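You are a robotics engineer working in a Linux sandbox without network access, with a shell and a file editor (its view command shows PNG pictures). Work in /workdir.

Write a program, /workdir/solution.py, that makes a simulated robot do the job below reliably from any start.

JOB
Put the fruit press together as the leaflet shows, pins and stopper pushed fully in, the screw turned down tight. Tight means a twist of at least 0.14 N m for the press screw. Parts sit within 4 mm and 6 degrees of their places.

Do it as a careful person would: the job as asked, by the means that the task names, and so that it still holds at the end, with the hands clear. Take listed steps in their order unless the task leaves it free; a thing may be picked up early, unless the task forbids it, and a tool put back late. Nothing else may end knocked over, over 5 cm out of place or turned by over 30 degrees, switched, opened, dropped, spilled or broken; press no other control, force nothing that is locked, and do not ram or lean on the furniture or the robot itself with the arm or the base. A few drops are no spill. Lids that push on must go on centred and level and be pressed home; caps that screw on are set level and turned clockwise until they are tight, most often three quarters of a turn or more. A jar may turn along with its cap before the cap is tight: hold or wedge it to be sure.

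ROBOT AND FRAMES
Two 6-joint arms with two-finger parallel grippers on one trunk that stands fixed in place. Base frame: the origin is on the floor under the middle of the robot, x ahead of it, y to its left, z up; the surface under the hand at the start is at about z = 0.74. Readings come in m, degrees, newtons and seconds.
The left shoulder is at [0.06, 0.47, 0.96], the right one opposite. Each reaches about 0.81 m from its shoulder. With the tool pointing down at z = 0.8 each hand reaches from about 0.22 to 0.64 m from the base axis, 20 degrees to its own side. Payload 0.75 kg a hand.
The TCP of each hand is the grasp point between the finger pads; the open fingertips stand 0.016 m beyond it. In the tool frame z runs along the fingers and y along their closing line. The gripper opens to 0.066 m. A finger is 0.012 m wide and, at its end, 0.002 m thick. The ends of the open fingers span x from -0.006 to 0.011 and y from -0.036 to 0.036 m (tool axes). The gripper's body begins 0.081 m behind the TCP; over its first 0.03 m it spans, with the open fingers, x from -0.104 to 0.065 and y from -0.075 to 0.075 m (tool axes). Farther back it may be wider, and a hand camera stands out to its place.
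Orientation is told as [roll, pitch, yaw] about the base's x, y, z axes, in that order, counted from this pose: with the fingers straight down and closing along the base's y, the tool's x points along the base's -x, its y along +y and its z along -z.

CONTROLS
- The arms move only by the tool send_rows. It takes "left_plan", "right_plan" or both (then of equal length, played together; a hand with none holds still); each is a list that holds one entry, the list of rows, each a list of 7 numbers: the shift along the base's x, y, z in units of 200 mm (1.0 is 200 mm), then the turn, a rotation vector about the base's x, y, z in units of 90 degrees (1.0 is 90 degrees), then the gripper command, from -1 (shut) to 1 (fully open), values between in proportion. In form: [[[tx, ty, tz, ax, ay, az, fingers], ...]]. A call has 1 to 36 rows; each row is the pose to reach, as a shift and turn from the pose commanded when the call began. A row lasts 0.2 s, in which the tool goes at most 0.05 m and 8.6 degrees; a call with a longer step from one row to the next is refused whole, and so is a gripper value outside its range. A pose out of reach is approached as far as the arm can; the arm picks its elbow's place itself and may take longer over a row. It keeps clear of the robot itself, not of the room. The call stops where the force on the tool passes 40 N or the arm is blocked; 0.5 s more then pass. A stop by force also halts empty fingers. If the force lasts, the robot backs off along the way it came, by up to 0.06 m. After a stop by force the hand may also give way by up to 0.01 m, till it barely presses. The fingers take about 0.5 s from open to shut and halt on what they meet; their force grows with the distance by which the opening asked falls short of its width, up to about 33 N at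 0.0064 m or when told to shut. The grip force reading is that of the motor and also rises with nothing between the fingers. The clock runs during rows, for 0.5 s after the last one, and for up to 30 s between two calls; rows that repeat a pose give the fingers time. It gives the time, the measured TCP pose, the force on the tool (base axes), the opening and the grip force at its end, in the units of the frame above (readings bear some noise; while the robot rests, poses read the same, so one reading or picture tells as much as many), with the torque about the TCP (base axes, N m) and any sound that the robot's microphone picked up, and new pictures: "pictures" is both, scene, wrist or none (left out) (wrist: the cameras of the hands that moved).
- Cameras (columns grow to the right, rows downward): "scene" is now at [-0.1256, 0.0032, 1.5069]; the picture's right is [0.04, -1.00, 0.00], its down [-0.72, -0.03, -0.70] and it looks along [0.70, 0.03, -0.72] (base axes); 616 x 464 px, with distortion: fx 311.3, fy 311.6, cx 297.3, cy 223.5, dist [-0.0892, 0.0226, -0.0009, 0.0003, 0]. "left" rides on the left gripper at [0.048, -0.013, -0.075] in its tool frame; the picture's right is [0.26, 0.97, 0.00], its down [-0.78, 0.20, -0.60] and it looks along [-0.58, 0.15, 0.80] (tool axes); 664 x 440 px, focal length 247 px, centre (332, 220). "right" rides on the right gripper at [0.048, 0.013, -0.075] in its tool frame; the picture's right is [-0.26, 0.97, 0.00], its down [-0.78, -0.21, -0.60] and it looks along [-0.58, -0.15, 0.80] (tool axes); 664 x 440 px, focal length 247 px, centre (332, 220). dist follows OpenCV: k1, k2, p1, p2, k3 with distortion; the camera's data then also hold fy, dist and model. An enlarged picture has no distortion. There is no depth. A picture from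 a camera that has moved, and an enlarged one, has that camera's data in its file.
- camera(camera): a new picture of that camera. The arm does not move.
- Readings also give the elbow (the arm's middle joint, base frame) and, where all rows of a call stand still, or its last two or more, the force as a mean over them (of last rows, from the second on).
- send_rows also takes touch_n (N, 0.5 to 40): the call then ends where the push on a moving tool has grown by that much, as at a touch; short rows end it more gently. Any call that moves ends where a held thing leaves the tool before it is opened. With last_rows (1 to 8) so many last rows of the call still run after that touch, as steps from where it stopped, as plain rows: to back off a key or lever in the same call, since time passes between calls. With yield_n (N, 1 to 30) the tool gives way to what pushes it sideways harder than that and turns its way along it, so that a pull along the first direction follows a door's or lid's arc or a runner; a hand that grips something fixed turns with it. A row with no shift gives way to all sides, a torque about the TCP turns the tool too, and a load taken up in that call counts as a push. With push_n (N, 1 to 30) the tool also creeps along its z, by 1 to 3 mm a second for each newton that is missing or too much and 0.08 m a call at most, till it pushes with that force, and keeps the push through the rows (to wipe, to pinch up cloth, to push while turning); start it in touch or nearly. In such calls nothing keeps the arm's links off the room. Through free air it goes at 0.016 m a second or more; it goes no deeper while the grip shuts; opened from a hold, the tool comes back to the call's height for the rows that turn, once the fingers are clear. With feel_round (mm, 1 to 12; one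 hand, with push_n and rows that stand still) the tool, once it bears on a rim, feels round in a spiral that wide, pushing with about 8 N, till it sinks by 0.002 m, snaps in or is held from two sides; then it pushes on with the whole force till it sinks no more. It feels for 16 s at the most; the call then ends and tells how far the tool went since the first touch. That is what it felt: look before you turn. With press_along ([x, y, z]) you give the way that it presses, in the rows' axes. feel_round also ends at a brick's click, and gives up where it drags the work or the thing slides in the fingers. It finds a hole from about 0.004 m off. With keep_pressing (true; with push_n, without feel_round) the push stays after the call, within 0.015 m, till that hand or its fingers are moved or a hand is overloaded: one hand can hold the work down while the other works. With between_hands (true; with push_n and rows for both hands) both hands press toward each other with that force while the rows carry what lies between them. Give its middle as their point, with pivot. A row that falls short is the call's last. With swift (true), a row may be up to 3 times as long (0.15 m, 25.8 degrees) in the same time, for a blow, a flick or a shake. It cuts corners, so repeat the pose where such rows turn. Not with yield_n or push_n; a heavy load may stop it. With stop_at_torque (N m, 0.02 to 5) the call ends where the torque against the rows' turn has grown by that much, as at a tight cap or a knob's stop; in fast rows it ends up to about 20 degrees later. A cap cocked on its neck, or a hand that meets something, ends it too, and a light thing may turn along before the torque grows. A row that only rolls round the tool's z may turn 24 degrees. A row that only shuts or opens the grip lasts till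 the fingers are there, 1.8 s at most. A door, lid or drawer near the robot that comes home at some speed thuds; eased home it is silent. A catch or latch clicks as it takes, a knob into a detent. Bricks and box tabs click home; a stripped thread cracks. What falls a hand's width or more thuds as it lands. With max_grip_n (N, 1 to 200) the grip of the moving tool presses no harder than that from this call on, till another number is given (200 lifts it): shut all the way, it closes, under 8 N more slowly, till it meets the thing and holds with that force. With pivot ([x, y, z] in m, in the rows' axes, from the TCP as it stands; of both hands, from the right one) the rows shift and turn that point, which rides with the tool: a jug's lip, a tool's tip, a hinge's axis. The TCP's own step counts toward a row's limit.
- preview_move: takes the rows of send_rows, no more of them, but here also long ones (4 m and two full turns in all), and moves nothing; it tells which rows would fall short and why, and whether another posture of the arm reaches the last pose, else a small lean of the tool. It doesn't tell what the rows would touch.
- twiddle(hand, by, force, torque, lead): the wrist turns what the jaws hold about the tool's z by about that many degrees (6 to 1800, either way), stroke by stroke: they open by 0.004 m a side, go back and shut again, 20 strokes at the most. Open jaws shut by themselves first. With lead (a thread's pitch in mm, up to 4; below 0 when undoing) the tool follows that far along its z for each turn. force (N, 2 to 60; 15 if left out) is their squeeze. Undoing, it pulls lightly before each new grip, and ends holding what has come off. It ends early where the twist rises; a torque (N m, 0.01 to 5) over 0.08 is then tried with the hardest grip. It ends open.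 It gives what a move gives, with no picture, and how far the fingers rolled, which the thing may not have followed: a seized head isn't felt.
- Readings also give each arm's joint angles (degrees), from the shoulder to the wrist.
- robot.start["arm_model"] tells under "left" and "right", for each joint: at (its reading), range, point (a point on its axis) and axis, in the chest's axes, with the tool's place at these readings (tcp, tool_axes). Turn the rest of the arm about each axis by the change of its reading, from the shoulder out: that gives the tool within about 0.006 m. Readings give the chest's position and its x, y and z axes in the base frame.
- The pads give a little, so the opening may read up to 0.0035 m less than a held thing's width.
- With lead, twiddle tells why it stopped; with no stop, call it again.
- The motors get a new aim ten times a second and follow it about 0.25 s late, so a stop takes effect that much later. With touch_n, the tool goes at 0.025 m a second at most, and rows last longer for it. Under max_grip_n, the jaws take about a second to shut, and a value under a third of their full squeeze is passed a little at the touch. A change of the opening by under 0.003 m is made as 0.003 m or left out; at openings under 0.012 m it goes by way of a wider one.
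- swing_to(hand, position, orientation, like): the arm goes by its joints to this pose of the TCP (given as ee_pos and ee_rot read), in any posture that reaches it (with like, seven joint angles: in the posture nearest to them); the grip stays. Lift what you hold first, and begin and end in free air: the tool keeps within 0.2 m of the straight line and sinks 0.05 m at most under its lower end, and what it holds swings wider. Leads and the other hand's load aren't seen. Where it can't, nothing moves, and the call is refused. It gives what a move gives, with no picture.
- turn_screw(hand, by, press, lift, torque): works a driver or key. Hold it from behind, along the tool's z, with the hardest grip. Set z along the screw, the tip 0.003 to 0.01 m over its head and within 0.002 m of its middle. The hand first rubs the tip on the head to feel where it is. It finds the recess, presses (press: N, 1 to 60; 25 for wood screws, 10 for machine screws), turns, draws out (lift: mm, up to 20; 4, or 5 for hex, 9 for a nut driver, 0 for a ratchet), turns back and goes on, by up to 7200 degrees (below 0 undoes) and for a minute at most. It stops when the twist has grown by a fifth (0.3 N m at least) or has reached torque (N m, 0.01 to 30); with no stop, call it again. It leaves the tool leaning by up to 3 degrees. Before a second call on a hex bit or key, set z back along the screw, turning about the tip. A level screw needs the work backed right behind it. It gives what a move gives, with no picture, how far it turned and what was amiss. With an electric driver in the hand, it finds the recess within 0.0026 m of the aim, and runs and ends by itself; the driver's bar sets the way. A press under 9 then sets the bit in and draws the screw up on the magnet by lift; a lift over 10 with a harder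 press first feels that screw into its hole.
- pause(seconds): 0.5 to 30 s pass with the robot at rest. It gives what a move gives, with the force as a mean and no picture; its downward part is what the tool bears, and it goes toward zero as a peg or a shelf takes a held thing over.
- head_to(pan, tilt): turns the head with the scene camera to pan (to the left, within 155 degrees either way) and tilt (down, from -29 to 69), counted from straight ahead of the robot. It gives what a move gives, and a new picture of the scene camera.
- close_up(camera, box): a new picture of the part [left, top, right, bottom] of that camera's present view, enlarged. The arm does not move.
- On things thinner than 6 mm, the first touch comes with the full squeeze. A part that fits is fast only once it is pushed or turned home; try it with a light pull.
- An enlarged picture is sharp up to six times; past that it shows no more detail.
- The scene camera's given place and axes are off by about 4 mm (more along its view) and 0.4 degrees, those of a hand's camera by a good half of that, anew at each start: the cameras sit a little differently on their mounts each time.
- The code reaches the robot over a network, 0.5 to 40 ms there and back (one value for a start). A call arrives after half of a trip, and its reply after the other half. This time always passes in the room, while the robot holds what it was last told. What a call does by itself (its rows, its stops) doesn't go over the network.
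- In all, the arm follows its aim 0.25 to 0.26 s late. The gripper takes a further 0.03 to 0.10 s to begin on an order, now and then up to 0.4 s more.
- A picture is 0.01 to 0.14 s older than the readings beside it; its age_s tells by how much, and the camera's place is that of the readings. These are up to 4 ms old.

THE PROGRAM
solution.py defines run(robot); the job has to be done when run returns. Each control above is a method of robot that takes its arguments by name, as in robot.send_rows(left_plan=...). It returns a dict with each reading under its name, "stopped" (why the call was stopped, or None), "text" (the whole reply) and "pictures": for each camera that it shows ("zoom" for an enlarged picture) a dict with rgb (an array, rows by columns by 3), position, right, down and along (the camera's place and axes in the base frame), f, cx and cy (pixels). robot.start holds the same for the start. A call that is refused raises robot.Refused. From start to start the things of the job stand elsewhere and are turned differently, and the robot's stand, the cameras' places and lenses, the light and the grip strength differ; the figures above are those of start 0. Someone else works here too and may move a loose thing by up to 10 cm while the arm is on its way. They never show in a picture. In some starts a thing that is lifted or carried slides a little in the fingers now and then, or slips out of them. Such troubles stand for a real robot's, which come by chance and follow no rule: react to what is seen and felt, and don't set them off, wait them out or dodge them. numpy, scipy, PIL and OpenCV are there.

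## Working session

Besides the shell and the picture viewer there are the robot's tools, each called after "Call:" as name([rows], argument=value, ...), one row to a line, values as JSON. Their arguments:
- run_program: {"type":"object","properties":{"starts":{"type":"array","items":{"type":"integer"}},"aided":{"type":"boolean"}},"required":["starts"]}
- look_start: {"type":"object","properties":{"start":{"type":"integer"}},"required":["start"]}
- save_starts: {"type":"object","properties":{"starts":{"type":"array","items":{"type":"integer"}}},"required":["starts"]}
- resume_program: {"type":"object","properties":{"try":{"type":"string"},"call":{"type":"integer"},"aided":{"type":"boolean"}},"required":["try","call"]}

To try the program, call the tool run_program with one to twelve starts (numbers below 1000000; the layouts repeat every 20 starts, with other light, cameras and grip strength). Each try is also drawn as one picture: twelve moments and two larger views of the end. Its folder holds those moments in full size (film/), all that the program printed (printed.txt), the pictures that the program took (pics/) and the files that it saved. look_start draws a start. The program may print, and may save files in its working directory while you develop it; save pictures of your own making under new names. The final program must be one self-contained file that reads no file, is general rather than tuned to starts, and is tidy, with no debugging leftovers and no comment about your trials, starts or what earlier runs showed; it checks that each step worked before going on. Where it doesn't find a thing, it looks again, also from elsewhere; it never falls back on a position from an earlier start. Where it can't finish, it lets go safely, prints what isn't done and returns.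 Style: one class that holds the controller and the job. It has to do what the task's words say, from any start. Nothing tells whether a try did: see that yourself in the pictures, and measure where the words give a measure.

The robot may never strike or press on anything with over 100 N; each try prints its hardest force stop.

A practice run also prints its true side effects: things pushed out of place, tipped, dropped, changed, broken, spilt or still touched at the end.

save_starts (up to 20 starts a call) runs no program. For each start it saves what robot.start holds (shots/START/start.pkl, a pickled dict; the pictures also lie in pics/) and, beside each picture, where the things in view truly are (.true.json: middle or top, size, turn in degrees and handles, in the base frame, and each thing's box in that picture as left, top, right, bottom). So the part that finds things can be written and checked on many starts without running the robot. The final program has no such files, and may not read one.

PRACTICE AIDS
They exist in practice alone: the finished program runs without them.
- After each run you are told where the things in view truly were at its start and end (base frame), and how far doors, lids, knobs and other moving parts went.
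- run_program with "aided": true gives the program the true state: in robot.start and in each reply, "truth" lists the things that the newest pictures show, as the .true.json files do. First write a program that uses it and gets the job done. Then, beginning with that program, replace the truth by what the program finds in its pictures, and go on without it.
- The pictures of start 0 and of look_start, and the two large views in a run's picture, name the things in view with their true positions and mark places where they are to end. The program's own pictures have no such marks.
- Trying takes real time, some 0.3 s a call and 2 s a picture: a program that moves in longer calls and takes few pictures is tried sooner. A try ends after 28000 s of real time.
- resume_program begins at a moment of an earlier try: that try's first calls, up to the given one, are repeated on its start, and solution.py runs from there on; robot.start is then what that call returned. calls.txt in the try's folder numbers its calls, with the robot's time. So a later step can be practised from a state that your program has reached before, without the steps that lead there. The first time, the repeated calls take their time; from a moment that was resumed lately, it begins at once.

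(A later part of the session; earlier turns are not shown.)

```bash
cd /workdir && ls && wc -l src/*.py
```

```text
__pycache__
build.sh
cp.py
dv.py
ed.py
ex_core.py
fs.py
g3.py
g5.py
g_base.py
geo.py
harness.py
ins.py
lg.py
mk.py
mont.py
mv.py
old
p1.py
p2.py
p3.py
p4.py
p5.py
p6.py
pics
press.py
r.sh
runs
rv.py
shots
sm.sh
solution.py
sr.py
src
st.py
start0
sv.py
tmp
util.py
   575 src/a_geometry.py
   256 src/b_vision.py
   144 src/c_search.py
   314 src/d_motion.py
   180 src/e_survey.py
   426 src/f_handling.py
   395 src/g_job.py
  2290 total
```

```bash
cd /workdir && cat src/a_geometry.py
```

```text
"""Put the fruit press together with two soft arms.

Every thing is known by its shape. Its place, and the true place of each hand, is found by fitting
the edges of these shapes to the pictures. Poses are 4 x 4 matrices in the base frame, in metres.
"""
from collections import Counter
from contextlib import suppress
from itertools import chain, product
from types import SimpleNamespace as Record

import cv2
import numpy as np
from scipy.optimize import linear_sum_assignment
from scipy.spatial.transform import Rotation

MM = 0.001
TABLE = 0.74
UP = np.array([0.0, 0.0, 1.0])
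STILL = np.zeros(3)
CELL = 0.003
BANDS = [np.array([0.52, y, TABLE]) for y in (-0.34, 0.03, 0.4)]


# ---------------------------------------------------------------- poses

def turn(axis, degrees):
    """The rotation matrix about the axis 'x', 'y' or 'z'."""
    c, s = np.cos(np.radians(degrees)), np.sin(np.radians(degrees))
    return np.array({'x': [[1, 0, 0], [0, c, -s], [0, s, c]],
                     'y': [[c, 0, s], [0, 1, 0], [-s, 0, c]],
                     'z': [[c, -s, 0], [s, c, 0], [0, 0, 1]]}[axis])


def pose_of(position, axes):
    pose = np.eye(4)
    pose[:3, :3], pose[:3, 3] = axes, position
    return pose


def at(x=0, y=0, z=0, yaw=0, pitch=0, roll=0):
    """A pose given in millimetres and degrees."""
    return pose_of(np.array([x, y, z]) * MM, turn('z', yaw) @ turn('y', pitch) @ turn('x', roll))


def inverse(pose):
    return pose_of(-pose[:3, 3] @ pose[:3, :3], pose[:3, :3].T)


def carry(pose, points):
    """Points of a body in the frame in which its pose (or each of a stack of poses) is given."""
    return points @ np.swapaxes(pose[..., :3, :3], -1, -2) + pose[..., None, :3, 3]


def shifted(pose, shift):
    return pose_of(pose[:3, 3] + shift, pose[:3, :3])


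def twisted(pose, twist):
    """The pose shifted by twist[:3] and turned about its own origin by twist[3:], in base axes."""
    return pose_of(pose[:3, 3] + twist[:3], Rotation.from_rotvec(twist[3:]).as_matrix() @ pose[:3, :3])


def twist_between(start, end):
    rotation = Rotation.from_matrix(end[:3, :3] @ start[:3, :3].T).as_rotvec()
    return np.r_[end[:3, 3] - start[:3, 3], rotation]


def gap(start, end):
    """How far two poses are apart, in millimetres and degrees."""
    twist = twist_between(start, end)
    return np.linalg.norm(twist[:3]) / MM, np.degrees(np.linalg.norm(twist[3:]))


def spread(shift, angle, axes=np.eye(3)):
    """The twists by which a pose is uncertain, as columns; given in millimetres and degrees."""
    sizes = np.r_[np.broadcast_to(shift, 3) * MM, np.radians(np.broadcast_to(angle, 3))]
    return (np.kron(np.eye(2), axes) * sizes)[:, sizes > 0]


def is_upright(pose):
    return pose[2, 2] > 0.9


def unit(vector):
    return np.asarray(vector) / np.linalg.norm(vector)


def bearing(vector):
    return np.degrees(np.arctan2(vector[1], vector[0]))


def wrapped(degrees, period=360):
    return (degrees + period / 2) % period - period / 2


# ---------------------------------------------------------------- arms

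SIDE = {'left': 1, 'right': -1}
OTHER = {'left': 'right', 'right': 'left'}
SHOULDER = {hand: np.array([0.06, 0.47 * side, 0.96]) for hand, side in SIDE.items()}
JOINT_SIGNS = {hand: np.array([-side, 1, 1, -side, 1, -side]) for hand, side in SIDE.items()}
UPPER_ARM, FOREARM, WRIST = np.array([0.0595, 0, 0.3]), 0.3, 0.1997
FINGERS_DOWN = np.diag([-1.0, 1.0, -1.0])
STIFFNESS = np.array([160, 170, 300, 42, 70, 14])
JOINT_RANGE = np.array([(-170, -100, 16, -171, 4, -172), (170, 67, 170, 171, 122, 172)])
OPEN = 0.066


def tool_axes(heading, tilt, roll=0):
    """The tool, tilted from straight down toward a heading; at a roll of zero its camera is underneath."""
    return turn('z', heading) @ turn('y', -tilt) @ FINGERS_DOWN @ turn('z', roll)


def links(hand, joints):
    """The frames of the six links and of the tool, for joint angles in degrees."""
    upper = turn('z', joints[0]) @ turn('y', joints[1])
    fore = upper @ turn('y', joints[2] - 90)
    rolled = fore @ turn('x', joints[3])
    bent = rolled @ turn('y', joints[4])
    tool = bent @ turn('x', joints[5]) @ turn('y', 90)
    elbow = SHOULDER[hand] + upper @ UPPER_ARM
    wrist = elbow + FOREARM * fore[:, 0]
    return Record(tool=pose_of(wrist + WRIST * tool[:, 2], tool), upper=pose_of(SHOULDER[hand], upper),
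                  fore=pose_of(elbow, fore), pivots=np.array([SHOULDER[hand]] * 2 + [elbow] + [wrist] * 3),
                  axes=np.array([UP, upper[:, 1], upper[:, 1], fore[:, 0], rolled[:, 1], tool[:, 2]]))


def jacobian(arm, point=None):
    """The twist of the tool, or of a point that rides on it, for a turn of one degree in each joint."""
    point = arm.tool[:3, 3] if point is None else point
    return np.radians(np.c_[np.cross(arm.axes, point - arm.pivots), arm.axes].T)


def solve_arm(hand, pose):
    """The joint angles for a pose of the tool, the wrist always bent the same way; None if it is out of reach."""
    wrist = pose[:3, 3] - WRIST * pose[:3, 2] - SHOULDER[hand]
    upper, span = np.linalg.norm(UPPER_ARM), np.linalg.norm(wrist)
    if not 0.2 < span < upper + FOREARM - 0.001:
        return None
    crook = np.degrees(np.arctan2(UPPER_ARM[0], UPPER_ARM[2]))
    rise = np.arcsin(wrist[2] / span) + np.arccos((span ** 2 + upper ** 2 - FOREARM ** 2) / (2 * upper * span))
    bend = np.arccos((span ** 2 - upper ** 2 - FOREARM ** 2) / (2 * upper * FOREARM))
    waist, shoulder, elbow = bearing(wrist), 90 - crook - np.degrees(rise), np.degrees(bend) + crook
    rest = (turn('z', waist) @ turn('y', shoulder + elbow - 90)).T @ pose[:3, :3] @ turn('y', -90)
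    roll, pitch, spin = np.degrees([np.arctan2(rest[1, 0], -rest[2, 0]), np.arccos(np.clip(rest[0, 0], -1, 1)),
                                    np.arctan2(rest[0, 1], rest[0, 2])])
    joints = np.array([waist, shoulder, elbow, roll, pitch, spin])
    return joints if (np.clip(joints, *JOINT_RANGE) == joints).all() else None


def joint_give(arm, force, point):
    """By how many degrees each joint gives way to a force at a point."""
    return np.degrees(np.cross(arm.axes, point - arm.pivots) @ force / STIFFNESS)


def joint_play(arm, weight=0.0):
    """By how many degrees each joint sags under the arm and its load, and by how many friction holds it back."""
    tool = arm.tool[:3, :3] * 0.1
    levers = np.array([arm.pivots[2] - arm.pivots[1], arm.pivots[3] - arm.pivots[2], tool[:, 2], tool[:, 0]])
    softness = np.array([[0, 0, 0, 0], [3.57, 2.41, 1.9, -0.6], [0, 1.1, 1.2, -0.4],
                         [0, 0, 4.3, -1.2], [0, 0, 1.9, -1.3], [0, 0, 0, -1.3]])
    sag = (arm.axes * (softness @ np.cross(levers, -UP))).sum(axis=1) + joint_give(arm, -weight * UP, arm.tool[:3, 3])
    return sag, np.array([0.16, 0.53 + 0.5 * abs(sag[1]), 0.43, 0.18, 0.24, 0.16])


# ---------------------------------------------------------------- shapes, in millimetres

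def lines(corners, closed=False):
    """Straight edges from corner to corner."""
    corners = np.array(corners, float) * MM
    features = []
    for a, b in zip(corners, np.roll(corners, -1, axis=0)[:None if closed else -1]):
        count = int(np.clip(np.linalg.norm(b - a) / 0.005, 3, 16))
        share = 0.05 + 0.9 * (np.arange(count)[:, None] + 0.5) / count
        features.append(('edge', np.eye(4), (a + share * (b - a), np.tile((b - a) / count, (count, 1)))))
    return features


def ring(radius, z, half_angle=180):
    """A round edge about the z axis, or the part of it that lies about the x axis."""
    count = int(np.clip(radius * half_angle / 130, 16 if half_angle == 180 else 7, 80))
    step = np.radians(2 * half_angle / count)
    angle = (np.arange(count) + 0.5 - count / 2) * step
    radial = radius * MM * np.c_[np.cos(angle), np.sin(angle), 0 * angle]
    return [('edge', np.eye(4), (radial + z * MM * UP, step * np.cross(UP, radial)))]


def frame(half_x, half_y, z):
    return lines([(-half_x, -half_y, z), (half_x, -half_y, z), (half_x, half_y, z), (-half_x, half_y, z)], True)


def barrel(radius, low, high):
    """The outline of a round body about the z axis."""
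    return [('barrel', np.eye(4), np.array([radius, low, high]) * MM)]


def tube(radius, low, high, bore=-1000):
    """Round matter about the z axis."""
    return [('solid', at(z=(low + high) / 2), np.r_[np.array([radius, radius, (high - low) / 2, bore]) * MM, 1])]


def block(x, y, z):
    """Matter that fills three ranges."""
    ranges = np.array([x, y, z], float)
    return [('solid', at(*ranges.mean(axis=1)), np.r_[np.ptp(ranges, axis=1) / 2 * MM, -1, 0])]


def box(half_x, half_y, low, high):
    posts = [lines([(x, y, low), (x, y, high)])[0] for x in (-half_x, half_x) for y in (-half_y, half_y)]
    return block((-half_x, half_x), (-half_y, half_y), (low, high)) + frame(half_x, half_y, high) + posts


def rod(radius, low, high):
    return tube(radius, low, high) + barrel(radius, low, high)


def placed(pose, features):
    return [(kind, pose @ own, data) for kind, own, data in features]


def shape(colour, features):
    """Gather features into arrays: edges, outlines, solids, points on the solids and points within them."""
    edges = [(carry(pose, data[0]), data[1] @ pose[:3, :3].T) for kind, pose, data in features if kind == 'edge']
    solids = [(pose, data) for kind, pose, data in features if kind == 'solid']
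    skin, core = [], []
    for pose, (x, y, z, bore, is_round) in solids:
        ticks = [np.linspace(-half, half, int(half / 0.007) + 2) for half in (x, y, z)]
        if is_round:
            angle = np.linspace(0, 2 * np.pi, int(x / 0.002) + 6, endpoint=False)
            skin.append(carry(pose, np.array([(x * np.cos(a), x * np.sin(a), h) for a in angle for h in ticks[2]])))
        else:
            grid = np.stack(np.meshgrid(*ticks), axis=-1).reshape(-1, 3)
            skin.append(carry(pose, grid[(abs(abs(grid) - (x, y, z)) < 1e-9).sum(axis=1) >= 2]))
        reach = (x + bore) / 2 / x if bore > 0 else 0.6
        star = np.array([(1, 0, 0.6), (-1, 0, 0.6), (0, 1, -0.6), (0, -1, -0.6)]) * (reach * x, reach * y, z)
        core.append(carry(pose, star))
    return Record(colour=colour, barrels=[(pose, data) for kind, pose, data in features if kind == 'barrel'],
                  points=np.concatenate([edge[0] for edge in edges] + [np.zeros((0, 3))]),
                  steps=np.concatenate([edge[1] for edge in edges] + [np.zeros((0, 3))]),
                  frames=np.array([pose for pose, _ in solids]), sizes=np.array([size for _, size in solids]),
                  skin=np.concatenate(skin), core=np.concatenate(core))


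PLATFORM, SLOT_FLOOR, SOCKET_TOP, SOCKET_FLOOR = 36.1, 24.1, 74, 24
STAVE_RADIUS, STAVE_SHOULDER, STAVE_TOP = 60.8, 87.8, 115
CAP_TOP, BAR_HEIGHT, FINGERTIP = 179, 98, np.array([3.6, 0, 15.3])
LEAD, CRANK, TIGHTENING_FORCE = 0.008, 0.04, 10
SPOUT = at(-152.9, 0, 32.2, pitch=90)
PIN_HOLES = [at(-12.5, y, 60.4, pitch=90) for y in (-98, 98)]
POCKETS = [at(x, y, 4) for x in (-30, 30) for y in (96, 32, -32, -96)]
HOLDERS = {f'stave {k}': ('rack', pocket) for k, pocket in enumerate(POCKETS)}
HOLDERS |= {'yoke': ('stand', at(z=4)), 'screw': ('block', at(z=4))}
HOLDERS |= {name: ('cradle', at(14.4, y, 21, pitch=90)) for name, y in (('pin 0', 42), ('pin 1', 0), ('stopper', -42))}
STEPS = ('wide hoop', 'narrow hoop', 'plunger', 'cap', 'yoke', 'pin 0', 'pin 1', 'screw')
PARTS = (*(f'stave {k}' for k in range(8)), *STEPS, 'stopper')
ATTEMPTS = 10


def base_shape():
    parts = tube(126.7, 0, 44.1, 120.6) + ring(126.7, 44.1) + ring(120.6, 44.1) + tube(121, 0, 22)
    parts += tube(76.9, 22, PLATFORM, 68.5) + tube(53.2, 22, PLATFORM) + ring(76.9, PLATFORM)
    slot = lines([(x, y, PLATFORM) for x, y in ((65.4, -20.15), (53.25, -20.15), (53.25, 20.15), (65.4, 20.15))])
    for k in range(8):
        parts += placed(at(yaw=22.5 + 45 * k), slot + ring(68.5, PLATFORM, 15))
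    for y, hole in zip((-98, 98), PIN_HOLES):
        parts += placed(at(y=y), box(12.5, 14.9, 30, SOCKET_TOP) + frame(7.7, 10.8, SOCKET_TOP))
        parts += placed(hole, ring(4.6, 0))
    parts += placed(SPOUT, rod(10.4, 0, 24) + ring(10.4, 0) + ring(7.6, 0))
    foot = lines([(130, -11.6, 5.2), (146.1, -11.6, 5.2), (146.1, 11.6, 5.2), (130, 11.6, 5.2)])
    for k in range(4):
        parts += placed(at(yaw=45 + 90 * k), foot + block((126, 146), (-11.6, 11.6), (0, 5.2)))
    return shape('red', parts)


def stave_shape():
    """A stave stands on its origin; x is the way that its round face looks."""
    parts = []
    for radius, low, high in ((67.6, 0, STAVE_SHOULDER), (62.5, STAVE_SHOULDER, STAVE_TOP)):
        side = np.sqrt(radius ** 2 - 19.4 ** 2)
        outline = [(side, -19.4), (54, -19.4), (54, 19.4), (side, 19.4)]
        parts += block((54, side), (-19.4, 19.4), (low, high)) + block((side, radius - 0.7), (-10, 10), (low, high))
        for x, y in outline:
            parts += lines([(x, y, low), (x, y, high)])
        parts += ring(radius, high, 16)
        if low == 0:
            parts += lines([(x, y, 0) for x, y in outline]) + ring(radius, 0, 16)
        else:
            parts += lines([(x, y, high) for x, y in outline])
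    return shape('warm', placed(at(-STAVE_RADIUS), parts))


def hoop_shape(colour, outer, inner, height):
    rims = ring(outer, height) + ring(inner, height) + ring(outer, 0) + ring(inner, 0)
    return shape(colour, tube(outer, 0, height, inner) + barrel(outer, 0, height) + rims)


def yoke_shape():
    """The yoke stands on its origin, its legs on the x axis."""
    half = placed(at(98), box(9.7, 6.95, 0, 182)[:1] + frame(9.7, 6.95, 0))
    half += block((18, 80), (-6.95, 6.95), (200.6, 222.2))
    half += placed(at(87.5, 0, 201.4, pitch=45), block((-17, 17), (-6.95, 6.95), (-11, 11)))
    for y in (-6.95, 6.95):
        half += lines([(107.7, y, 0), (107.7, y, 202.1), (82.2, y, 222.2), (19, y, 222.2)])
        half += lines([(88.3, y, 0), (88.3, y, 180.7), (72.2, y, 200.6), (19, y, 200.6)])
    nut = rod(18, 198.7, 224.6) + ring(18, 198.7) + ring(18, 224.6) + ring(10, 224.6)
    return shape('red', half + placed(at(yaw=180), half) + nut)


def screw_shape():
    """The screw stands on its tip, its bar along the y axis."""
    hub = rod(15, 86, 107) + ring(15, 86) + ring(15, 107) + ring(12, 110)
    arm = placed(at(z=98, roll=90), rod(5.9, 15, 50) + tube(8.3, 50, 63) + barrel(8.6, 54.5, 57.5))
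    return shape('any', hub + rod(7.6, 0, 86) + arm + placed(at(yaw=180), arm))


def pin_shape(shank):
    """A pin or the stopper: its origin is the middle of its shank, z the way that it is pushed."""
    head = rod(9, -33, -12) + ring(7, -35) + ring(9, -33) + ring(9, -12)
    return shape('warm', head + rod(shank, -12, 12))


def cradle_shape():
    """Each pin has a saddle for its head and a notched post for its shank."""
    parts = box(27.2, 64.6, 0, 5.2)
    for y, notch in ((42, 4.5), (0, 4.5), (-42, 6.5)):
        parts += block((-20.5, 2), (y - 7, y + 7), (5, 12)) + block((7.5, 14.5), (y - notch, y + notch), (5, 21.5 - notch))
        for side in (1, -1):
            parts += block((7.5, 14.5), sorted((y + side * notch, y + side * (notch + 4))), (5, 21))
    return shape('warm', parts)


def finger_shape(side):
    """A finger in the tool frame of a shut gripper."""
    def edge(*corners):
        return lines([(x, side * y, z) for x, y, z in corners])

    parts = edge((8, -0.1, 15.2), (-0.9, -0.1, 15.3), (-24.1, 6.3, -49.3))
    parts += edge((8.9, 2.8, 14.7), (16.1, 17.5, -20.5))
    for x, y, z in (((-3, 9), (0, 4), (8, 15.5)), ((-7, 11), (1, 8), (-3, 8)), ((-12, 14), (2, 14), (-17, -3)),
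                    ((-18, 18), (3, 22), (-34, -17)), ((-25, 28), (5, 38), (-81, -34))):
        parts += block(x, sorted(side * value for value in y), z)
    form = shape('any', parts)
    blade = [(x, side * y, 15.5 - back) for back in (0, 3, 6, 10, 14, 19, 25, 32, 40, 48, 56)
             for x in np.linspace(-1.5 - 0.36 * back, 9 + 0.2 * back, 3 + back // 18)
             for y in np.linspace(0.05 * back, 2.8 + 0.42 * back, 2 + back // 24)]
    form.skin = np.r_[np.array(blade) * MM, form.skin[form.skin[:, 2] < -0.04]]
    return form


def hand_shape(side):
    parts = block((-28, 28), (-75, 75), (-108, -81)) + block((-28, 28), (-32, 32), (-215, -108))
    parts += block((-104, -58), (-23, 23), (-128, -81)) + block((-58, -28), (-20, 20), (-135, -105))
    parts += block((43, 66), sorted((-3 * side, -27 * side)), (-97, -73))
    return shape('any', parts)


SHAPES = {
    'base': base_shape(),
    'rack': shape('warm', box(47.8, 127.9, 0, 15.6)),
    'leaflet': shape('any', placed(at(130, pitch=30), block((0, 100), (-220, 330), (0, 300)))),
    'stand': shape('warm', box(121.7, 19.9, 0, 45.8)),
    'block': shape('warm', box(21.8, 21.8, 0, 46.1) + ring(8.5, 46.1)),
    'cradle': cradle_shape(),
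    'stave': stave_shape(),
    'wide hoop': hoop_shape('any', 72.3, 69.6, 26),
    'narrow hoop': hoop_shape('any', 67.9, 64.9, 16),
    'plunger': shape('warm', rod(52.1, 1, 14.1) + ring(52.1, 14.1) + ring(50.1, 16.1) + ring(52.1, 1)
                     + rod(15, 14.1, 133) + ring(15, 133) + ring(13, 135)),
    'cap': shape('warm', rod(19.6, 0, 20) + ring(19.6, 20) + ring(19.6, 0) + ring(16.2, 0)),
    'yoke': yoke_shape(),
    'screw': screw_shape(),
    'pin': pin_shape(3.85),
    'stopper': pin_shape(5.9),
    'trunk': shape('any', block((-100, 175), (-600, 600), (740, 845))),
    'upper arm': shape('any', block((-25, 70), (-30, 30), (0, 330))),
    'forearm': shape('any', block((-20, 320), (-32, 32), (-28, 28))),
}


def grasps(width, opening, place, headings, tilts, bother=0.0, reach=0, rolls=(0, 180)):
    """Poses of the tool on a part; the place lies so far beyond the tool's point, toward the fingertips."""
    return [Record(pose=pose_of(np.array(place) * MM, tool_axes(heading, tilt, roll)) @ at(-reach / 3, 0, -reach),
                   width=width * MM, opening=opening * MM, bother=bother + 0.3 * (roll == 180))
            for heading in headings for tilt in tilts for roll in rolls]


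SLANTS = range(10, 71, 10)
GRASPS = {
    'stave': grasps(8.5, 26, (-2.5, 0, 108), (90, -90), SLANTS) + grasps(8.5, 26, (-2.5, 0, 112), (90, -90), SLANTS, 0.5)
    + grasps(38.8, 52, (-4, 0, 104), (0,), range(40, 81, 10), 0.2)
    + grasps(38.8, 52, (-4, 0, 107), (0,), range(40, 81, 10), 0.5, 5)
    + grasps(38.8, 52, (-2.5, 0, 108.5), (0,), range(40, 71, 10), 1, 12)
    + grasps(38.8, 52, (-2.5, 0, 109), (0,), range(40, 71, 10), 1.5, 15),
    'wide hoop': grasps(2.7, 26, (71, 0, 22), (90, -90), SLANTS[:4], reach=10),
    'narrow hoop': grasps(3, 26, (66.4, 0, 12.5), (90, -90), SLANTS[:4], reach=10),
    'plunger': grasps(30, 56, (0, 0, 124), (0,), SLANTS),
    'cap': grasps(39.2, 60, (0, 0, 13), (0,), SLANTS, reach=7),
    'yoke': grasps(25.9, 52, (0, 0, 211.6), range(45, 136, 10), (90,), rolls=(90, -90)),
    'screw': grasps(30, 54, (0, 0, 97), (80, 90, 100), range(50, 91, 10))
    + grasps(15.2, 36, (0, 0, 64), range(-40, 41, 10), range(65, 91, 5), 0.5, 5),
    'pin': grasps(18, 38, (0, 0, -24), (0,), range(150, 59, -10), reach=7)
    + grasps(18, 38, (0, 0, -24), (0,), range(150, 59, -10), 0.5, 11),
}
GRASPS['stopper'] = GRASPS['pin']
RESCUES = {
    'stave': sum((grasps(38.8, 56, (x, 0, z), (heading,), range(40, 141, 10), 2 + (76 - z) / 20, reach)
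                  for heading, x in ((0, -1.4), (180, -2.4)) for reach in (9, 12) for z in (76, 48, 20)), [])
    + grasps(13.6, 32, (0, 0, 72), (90, -90), range(40, 141, 10), 2, 0),
    'plunger': grasps(30, 54, (0, 0, 105), (0,), range(40, 141, 10), 2, 6),
    'cap': grasps(39.2, 60, (0, 0, 8), (0,), range(80, 171, 10), 2, 9),
    'screw': grasps(15.2, 36, (0, 0, 64), range(-60, 61, 15), range(70, 131, 10), 2, 9),
    'pin': grasps(18, 38, (0, 0, -24), (0,), (170, 50, 40), 2, 11)
    + grasps(18, 26, (0, 0, -24), (0,), range(50, 131, 20), 2, 11),
}
RESCUES['stopper'] = RESCUES['pin']
TURNS = {kind: range(0, 360, 15) for kind in GRASPS} | {'stave': (0,), 'yoke': (0, 180), 'screw': (0, 180)}
WEIGHTS = {'stave': 0.3, 'wide hoop': 1.2, 'narrow hoop': 0.7, 'plunger': 1.0, 'yoke': 3.4, 'screw': 1.2}


LOOSENESS = {'pin': ((0.7, 0.7, 1.5), (3, 3, 0)), 'stopper': ((0.7, 0.7, 1.5), (3, 3, 0)),
             'stave': ((0.8, 0.6, 0.5), (0.8, 3, 1)), 'yoke': ((0.8, 0.8, 0.7), (1, 0.3, 0.3)),
             'screw': ((1, 1, 1.5), (1, 1, 8)), 'plunger': ((1.3, 1.3, 0.5), (0.4, 0.4, 0))}


def rested(kind, pose):
    """A part turned as in this pose, with its middle over the origin and its lowest point level with it."""
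    skin = carry(pose, SHAPES[kind].skin)
    return shifted(pose, -np.r_[skin[:, :2].mean(axis=0), skin[:, 2].min()])


def stances(kind, pitches, spins=(0,)):
    """Poses of a part that is tipped by these angles toward every side."""
    return [rested(kind, at(yaw=yaw, pitch=pitch) @ at(yaw=spin)) for pitch, spin in product(pitches, spins)
            for yaw in (range(0, 360, 15) if pitch % 180 else (0,))]


def twins(kind, pose):
    """The poses in which a part fills nearly the same room, turned over about its middle."""
    skin = SHAPES[kind].skin
    middle = pose_of((skin.min(axis=0) + skin.max(axis=0)) / 2, np.eye(3))
    flips = product((0, 180) if kind == 'stave' else (0,), (0, 180) if kind in ('stave', 'cap', 'pin', 'stopper') else (0,))
    return [pose @ middle @ at(yaw=yaw, pitch=pitch) @ inverse(middle) for yaw, pitch in flips]


def postures(kind, pose):
    """The poses that a part may take without leaving what it stands in."""
    if kind == 'screw':
        return [pose @ at(yaw=yaw) for yaw in range(0, 180, 15)]
    return [pose @ at(pitch=lean) for lean in ((0, 8, -8) if kind == 'stave' else (0,))]


FACING = [at(yaw=yaw) for yaw in range(-40, 41, 10)]
STEADY = {'stave': stances('stave', (90,), (0, 180)), 'plunger': stances('plunger', (0, 107)),
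          'cap': stances('cap', (0, 180, 90)), 'yoke': stances('yoke', (87,), (90, -90)),
          'screw': stances('screw', (94,), (0, 180)), 'pin': stances('pin', (90,)), 'stopper': stances('stopper', (90,)),
          'wide hoop': stances('wide hoop', (0,)), 'narrow hoop': stances('narrow hoop', (0,))}
PROPPED = {'stave': stances('stave', (10, 40, 70, 110, 140, 170), (0, 180)) + stances('stave', (65, 90, 115), (90, -90)),
           'plunger': stances('plunger', (20, 45, 70, 90, 125)), 'cap': stances('cap', (30, 60, 120, 150)),
           'yoke': stances('yoke', (15, 40, 65, 110), (90, 60, 120)),
           'screw': stances('screw', (20, 45, 70, 94, 120), (0, 45, 90, 135)),
           'pin': stances('pin', (0, 45, 70, 110, 135)), 'stopper': stances('stopper', (0, 45, 70, 110, 135)),
           'wide hoop': stances('wide hoop', (15, 35, 60, 90)), 'narrow hoop': stances('narrow hoop', (15, 35, 60, 90))}


def seat(pose, depth, least, play, axis=-UP, lead=0, most=None, turns=None, snug='', tries=6):
    """A place for a part, and how it goes in along the axis, in millimetres.

    Depths count from the mouth, where the part begins to have so little play: that of the place, and the least and
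    most for letting go. Before the mouth it may have to be led in over some way. The fingers may brush things of
    the snug kind.
    """
    most = min(depth, least + 12) if most is None else most
    return Record(pose=pose, axis=axis, depth=depth * MM, least=least * MM, most=most * MM, play=play * MM,
                  lead=lead * MM, turns=turns, snug=snug, tries=tries)


def squared(meant, tool):
    """How a part moves as the fingers of this tool shut on it, when the grasp was meant to have that pose."""
    middle = tool[:3, 1] * ((tool[:3, 3] - meant[:3, 3]) @ tool[:3, 1])
    return twisted(meant, np.r_[middle, np.cross(meant[:3, 1], tool[:3, 1])]) @ inverse(meant)


def cheapest(options):
    return min(options, key=lambda option: option.cost, default=Record(cost=np.inf))


def kind_of(name):
    return name.rstrip(' 0123456789')


def distances(points, frames, sizes):
    """The distance of each point from each solid, below zero within it."""
    local = abs(np.einsum('nmi,mij->nmj', points[:, None] - frames[:, :3, 3], frames[:, :3, :3], optimize=True))
    over = local - sizes[:, :3]
    radius, is_round = np.hypot(local[..., 0], local[..., 1]), sizes[:, 4] > 0
    over[..., 0] = np.where(is_round, np.maximum(radius - sizes[:, 0], sizes[:, 3] - radius), over[..., 0])
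    over[..., 1] = np.where(is_round, -1, over[..., 1])
    return np.linalg.norm(np.maximum(over, 0), axis=2) + np.minimum(over.max(axis=2), 0)


def crossings(points, eye, frames, sizes):
    """Which line from a point to the eye runs through which solid, and at what share of the way it comes out."""
    rays = eye - points
    way = rays / np.linalg.norm(rays, axis=1)[:, None]
    centres = frames[:, :3, 3] - eye
    ray, solid = np.nonzero((centres ** 2).sum(axis=1) - (way @ centres.T) ** 2 < (sizes[:, :3] ** 2).sum(axis=1))
    start = np.einsum('ni,nij->nj', points[ray] - frames[solid, :3, 3], frames[solid, :3, :3])
    step = np.einsum('ni,nij->nj', rays[ray], frames[solid, :3, :3]) + 1e-12
    size = sizes[solid] - np.array([1, 1, 1, -1, 0]) * 0.3 * MM
    walls = np.array([(-size[:, :3] - start) / step, (size[:, :3] - start) / step])
    enter, leave = np.maximum(walls.min(axis=0).max(axis=1), 0), np.minimum(walls.max(axis=0).min(axis=1), 1)
    pace = (step[:, :2] ** 2).sum(axis=1)
    nearest = -(start[:, :2] * step[:, :2]).sum(axis=1) / pace
    miss = ((start[:, :2] + nearest[:, None] * step[:, :2]) ** 2).sum(axis=1)
    outer, inner = (np.sqrt(np.maximum(np.maximum(radius, 0) ** 2 - miss, 0) / pace) for radius in size[:, [0, 3]].T)
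    enter = np.where(size[:, 4] > 0, np.maximum(enter, nearest - outer), enter)
    leave = np.where(size[:, 4] > 0, np.minimum(leave, nearest + outer), leave)
    through = (leave > enter) & ((enter < nearest - inner) | (leave > nearest + inner))
    return ray[through], solid[through], leave[through]


def hidden(points, eye, frames, sizes):
    """Which points a solid hides from the eye."""
    return np.isin(np.arange(len(points)), crossings(points, eye, frames, sizes)[0])


# ---------------------------------------------------------------- pictures

def colour_masks(rgb):
    """Where a picture is red, and where it has the colour of wood or brass."""
    red, green, blue = np.log(cv2.blur(rgb, (3, 3)) + 6.0).transpose(2, 0, 1)
    return {'red': (red - green > 0.62) & (green - blue < 0.45), 'any': np.ones(red.shape, bool),
            'warm': (red - blue > 0.25) & (green - blue > 0.16) & (red - green < 0.3 + (green - blue))}


def edge_distances(rgb, gate):
    """For eight directions, the distance of each pixel from an edge of that direction within the gate."""
    smooth = cv2.GaussianBlur(16 * np.sqrt(rgb.astype(np.float32)), (0, 0), 1.0)
    across, down = (cv2.Sobel(smooth, -1, *order) for order in ((1, 0), (0, 1)))
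    best = (across ** 2 + down ** 2).argmax(axis=2)[..., None]
    across, down = (np.take_along_axis(slope, best, 2)[..., 0] for slope in (across, down))
    edges = cv2.Canny((4 * across).astype(np.int16), (4 * down).astype(np.int16), 45, 80, L2gradient=True)
    rows, columns = np.nonzero((edges > 0) & gate)
    direction = np.arctan2(down[rows, columns], across[rows, columns]) * 8 / np.pi
    maps = []
    for k in range(8):
        free = np.ones(edges.shape, np.uint8)
        chosen = abs(wrapped(direction - k, 8)) < 0.9
        free[rows[chosen], columns[chosen]] = 0
        maps.append(np.minimum(cv2.distanceTransform(free, cv2.DIST_L2, 3), 99))
    return np.array(maps)


def pixels(image, where):
    """The values of an image at the nearest pixels."""
    column, row = (np.clip(where[..., k] + 0.5, 0, image.shape[1 - k] - 1).astype(int) for k in (0, 1))
    return image[row, column]


def nearest_edges(image, gate, where, normals, radius):
    """How far along each normal the likeliest edge lies, and how strong it is."""
    offsets = np.arange(-radius - 1, radius + 1.01, 0.5)
    scan = where[:, None] + offsets[:, None] * normals[:, None]
    profile = 0
    for aside in (-1.5, 0, 1.5):
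        line = (scan + aside * normals[:, None, ::-1] * (1, -1)).astype(np.float32)
        profile = profile + cv2.remap(image, line[..., 0], line[..., 1], cv2.INTER_LINEAR) / 3
    slope = np.linalg.norm(profile[:, 2:] - profile[:, :-2], axis=2)
    before, middle, after = slope[:, :-2], slope[:, 1:-1], slope[:, 2:]
    peaks = (middle >= before) & (middle > after) & (middle > 2.5) & pixels(gate, scan[:, 2:-2])
    merit = peaks * np.sqrt(np.minimum(middle, 30)) * np.exp(-1.4 * (offsets[2:-2] / radius) ** 2)
    best = np.arange(len(where)), merit.argmax(axis=1)
    fine = 0.25 * (before - after)[best] / np.minimum((before - 2 * middle + after)[best], -1e-6)
    return offsets[2:-2][best[1]] + np.clip(fine, -0.3, 0.3), middle[best] * peaks[best]
```

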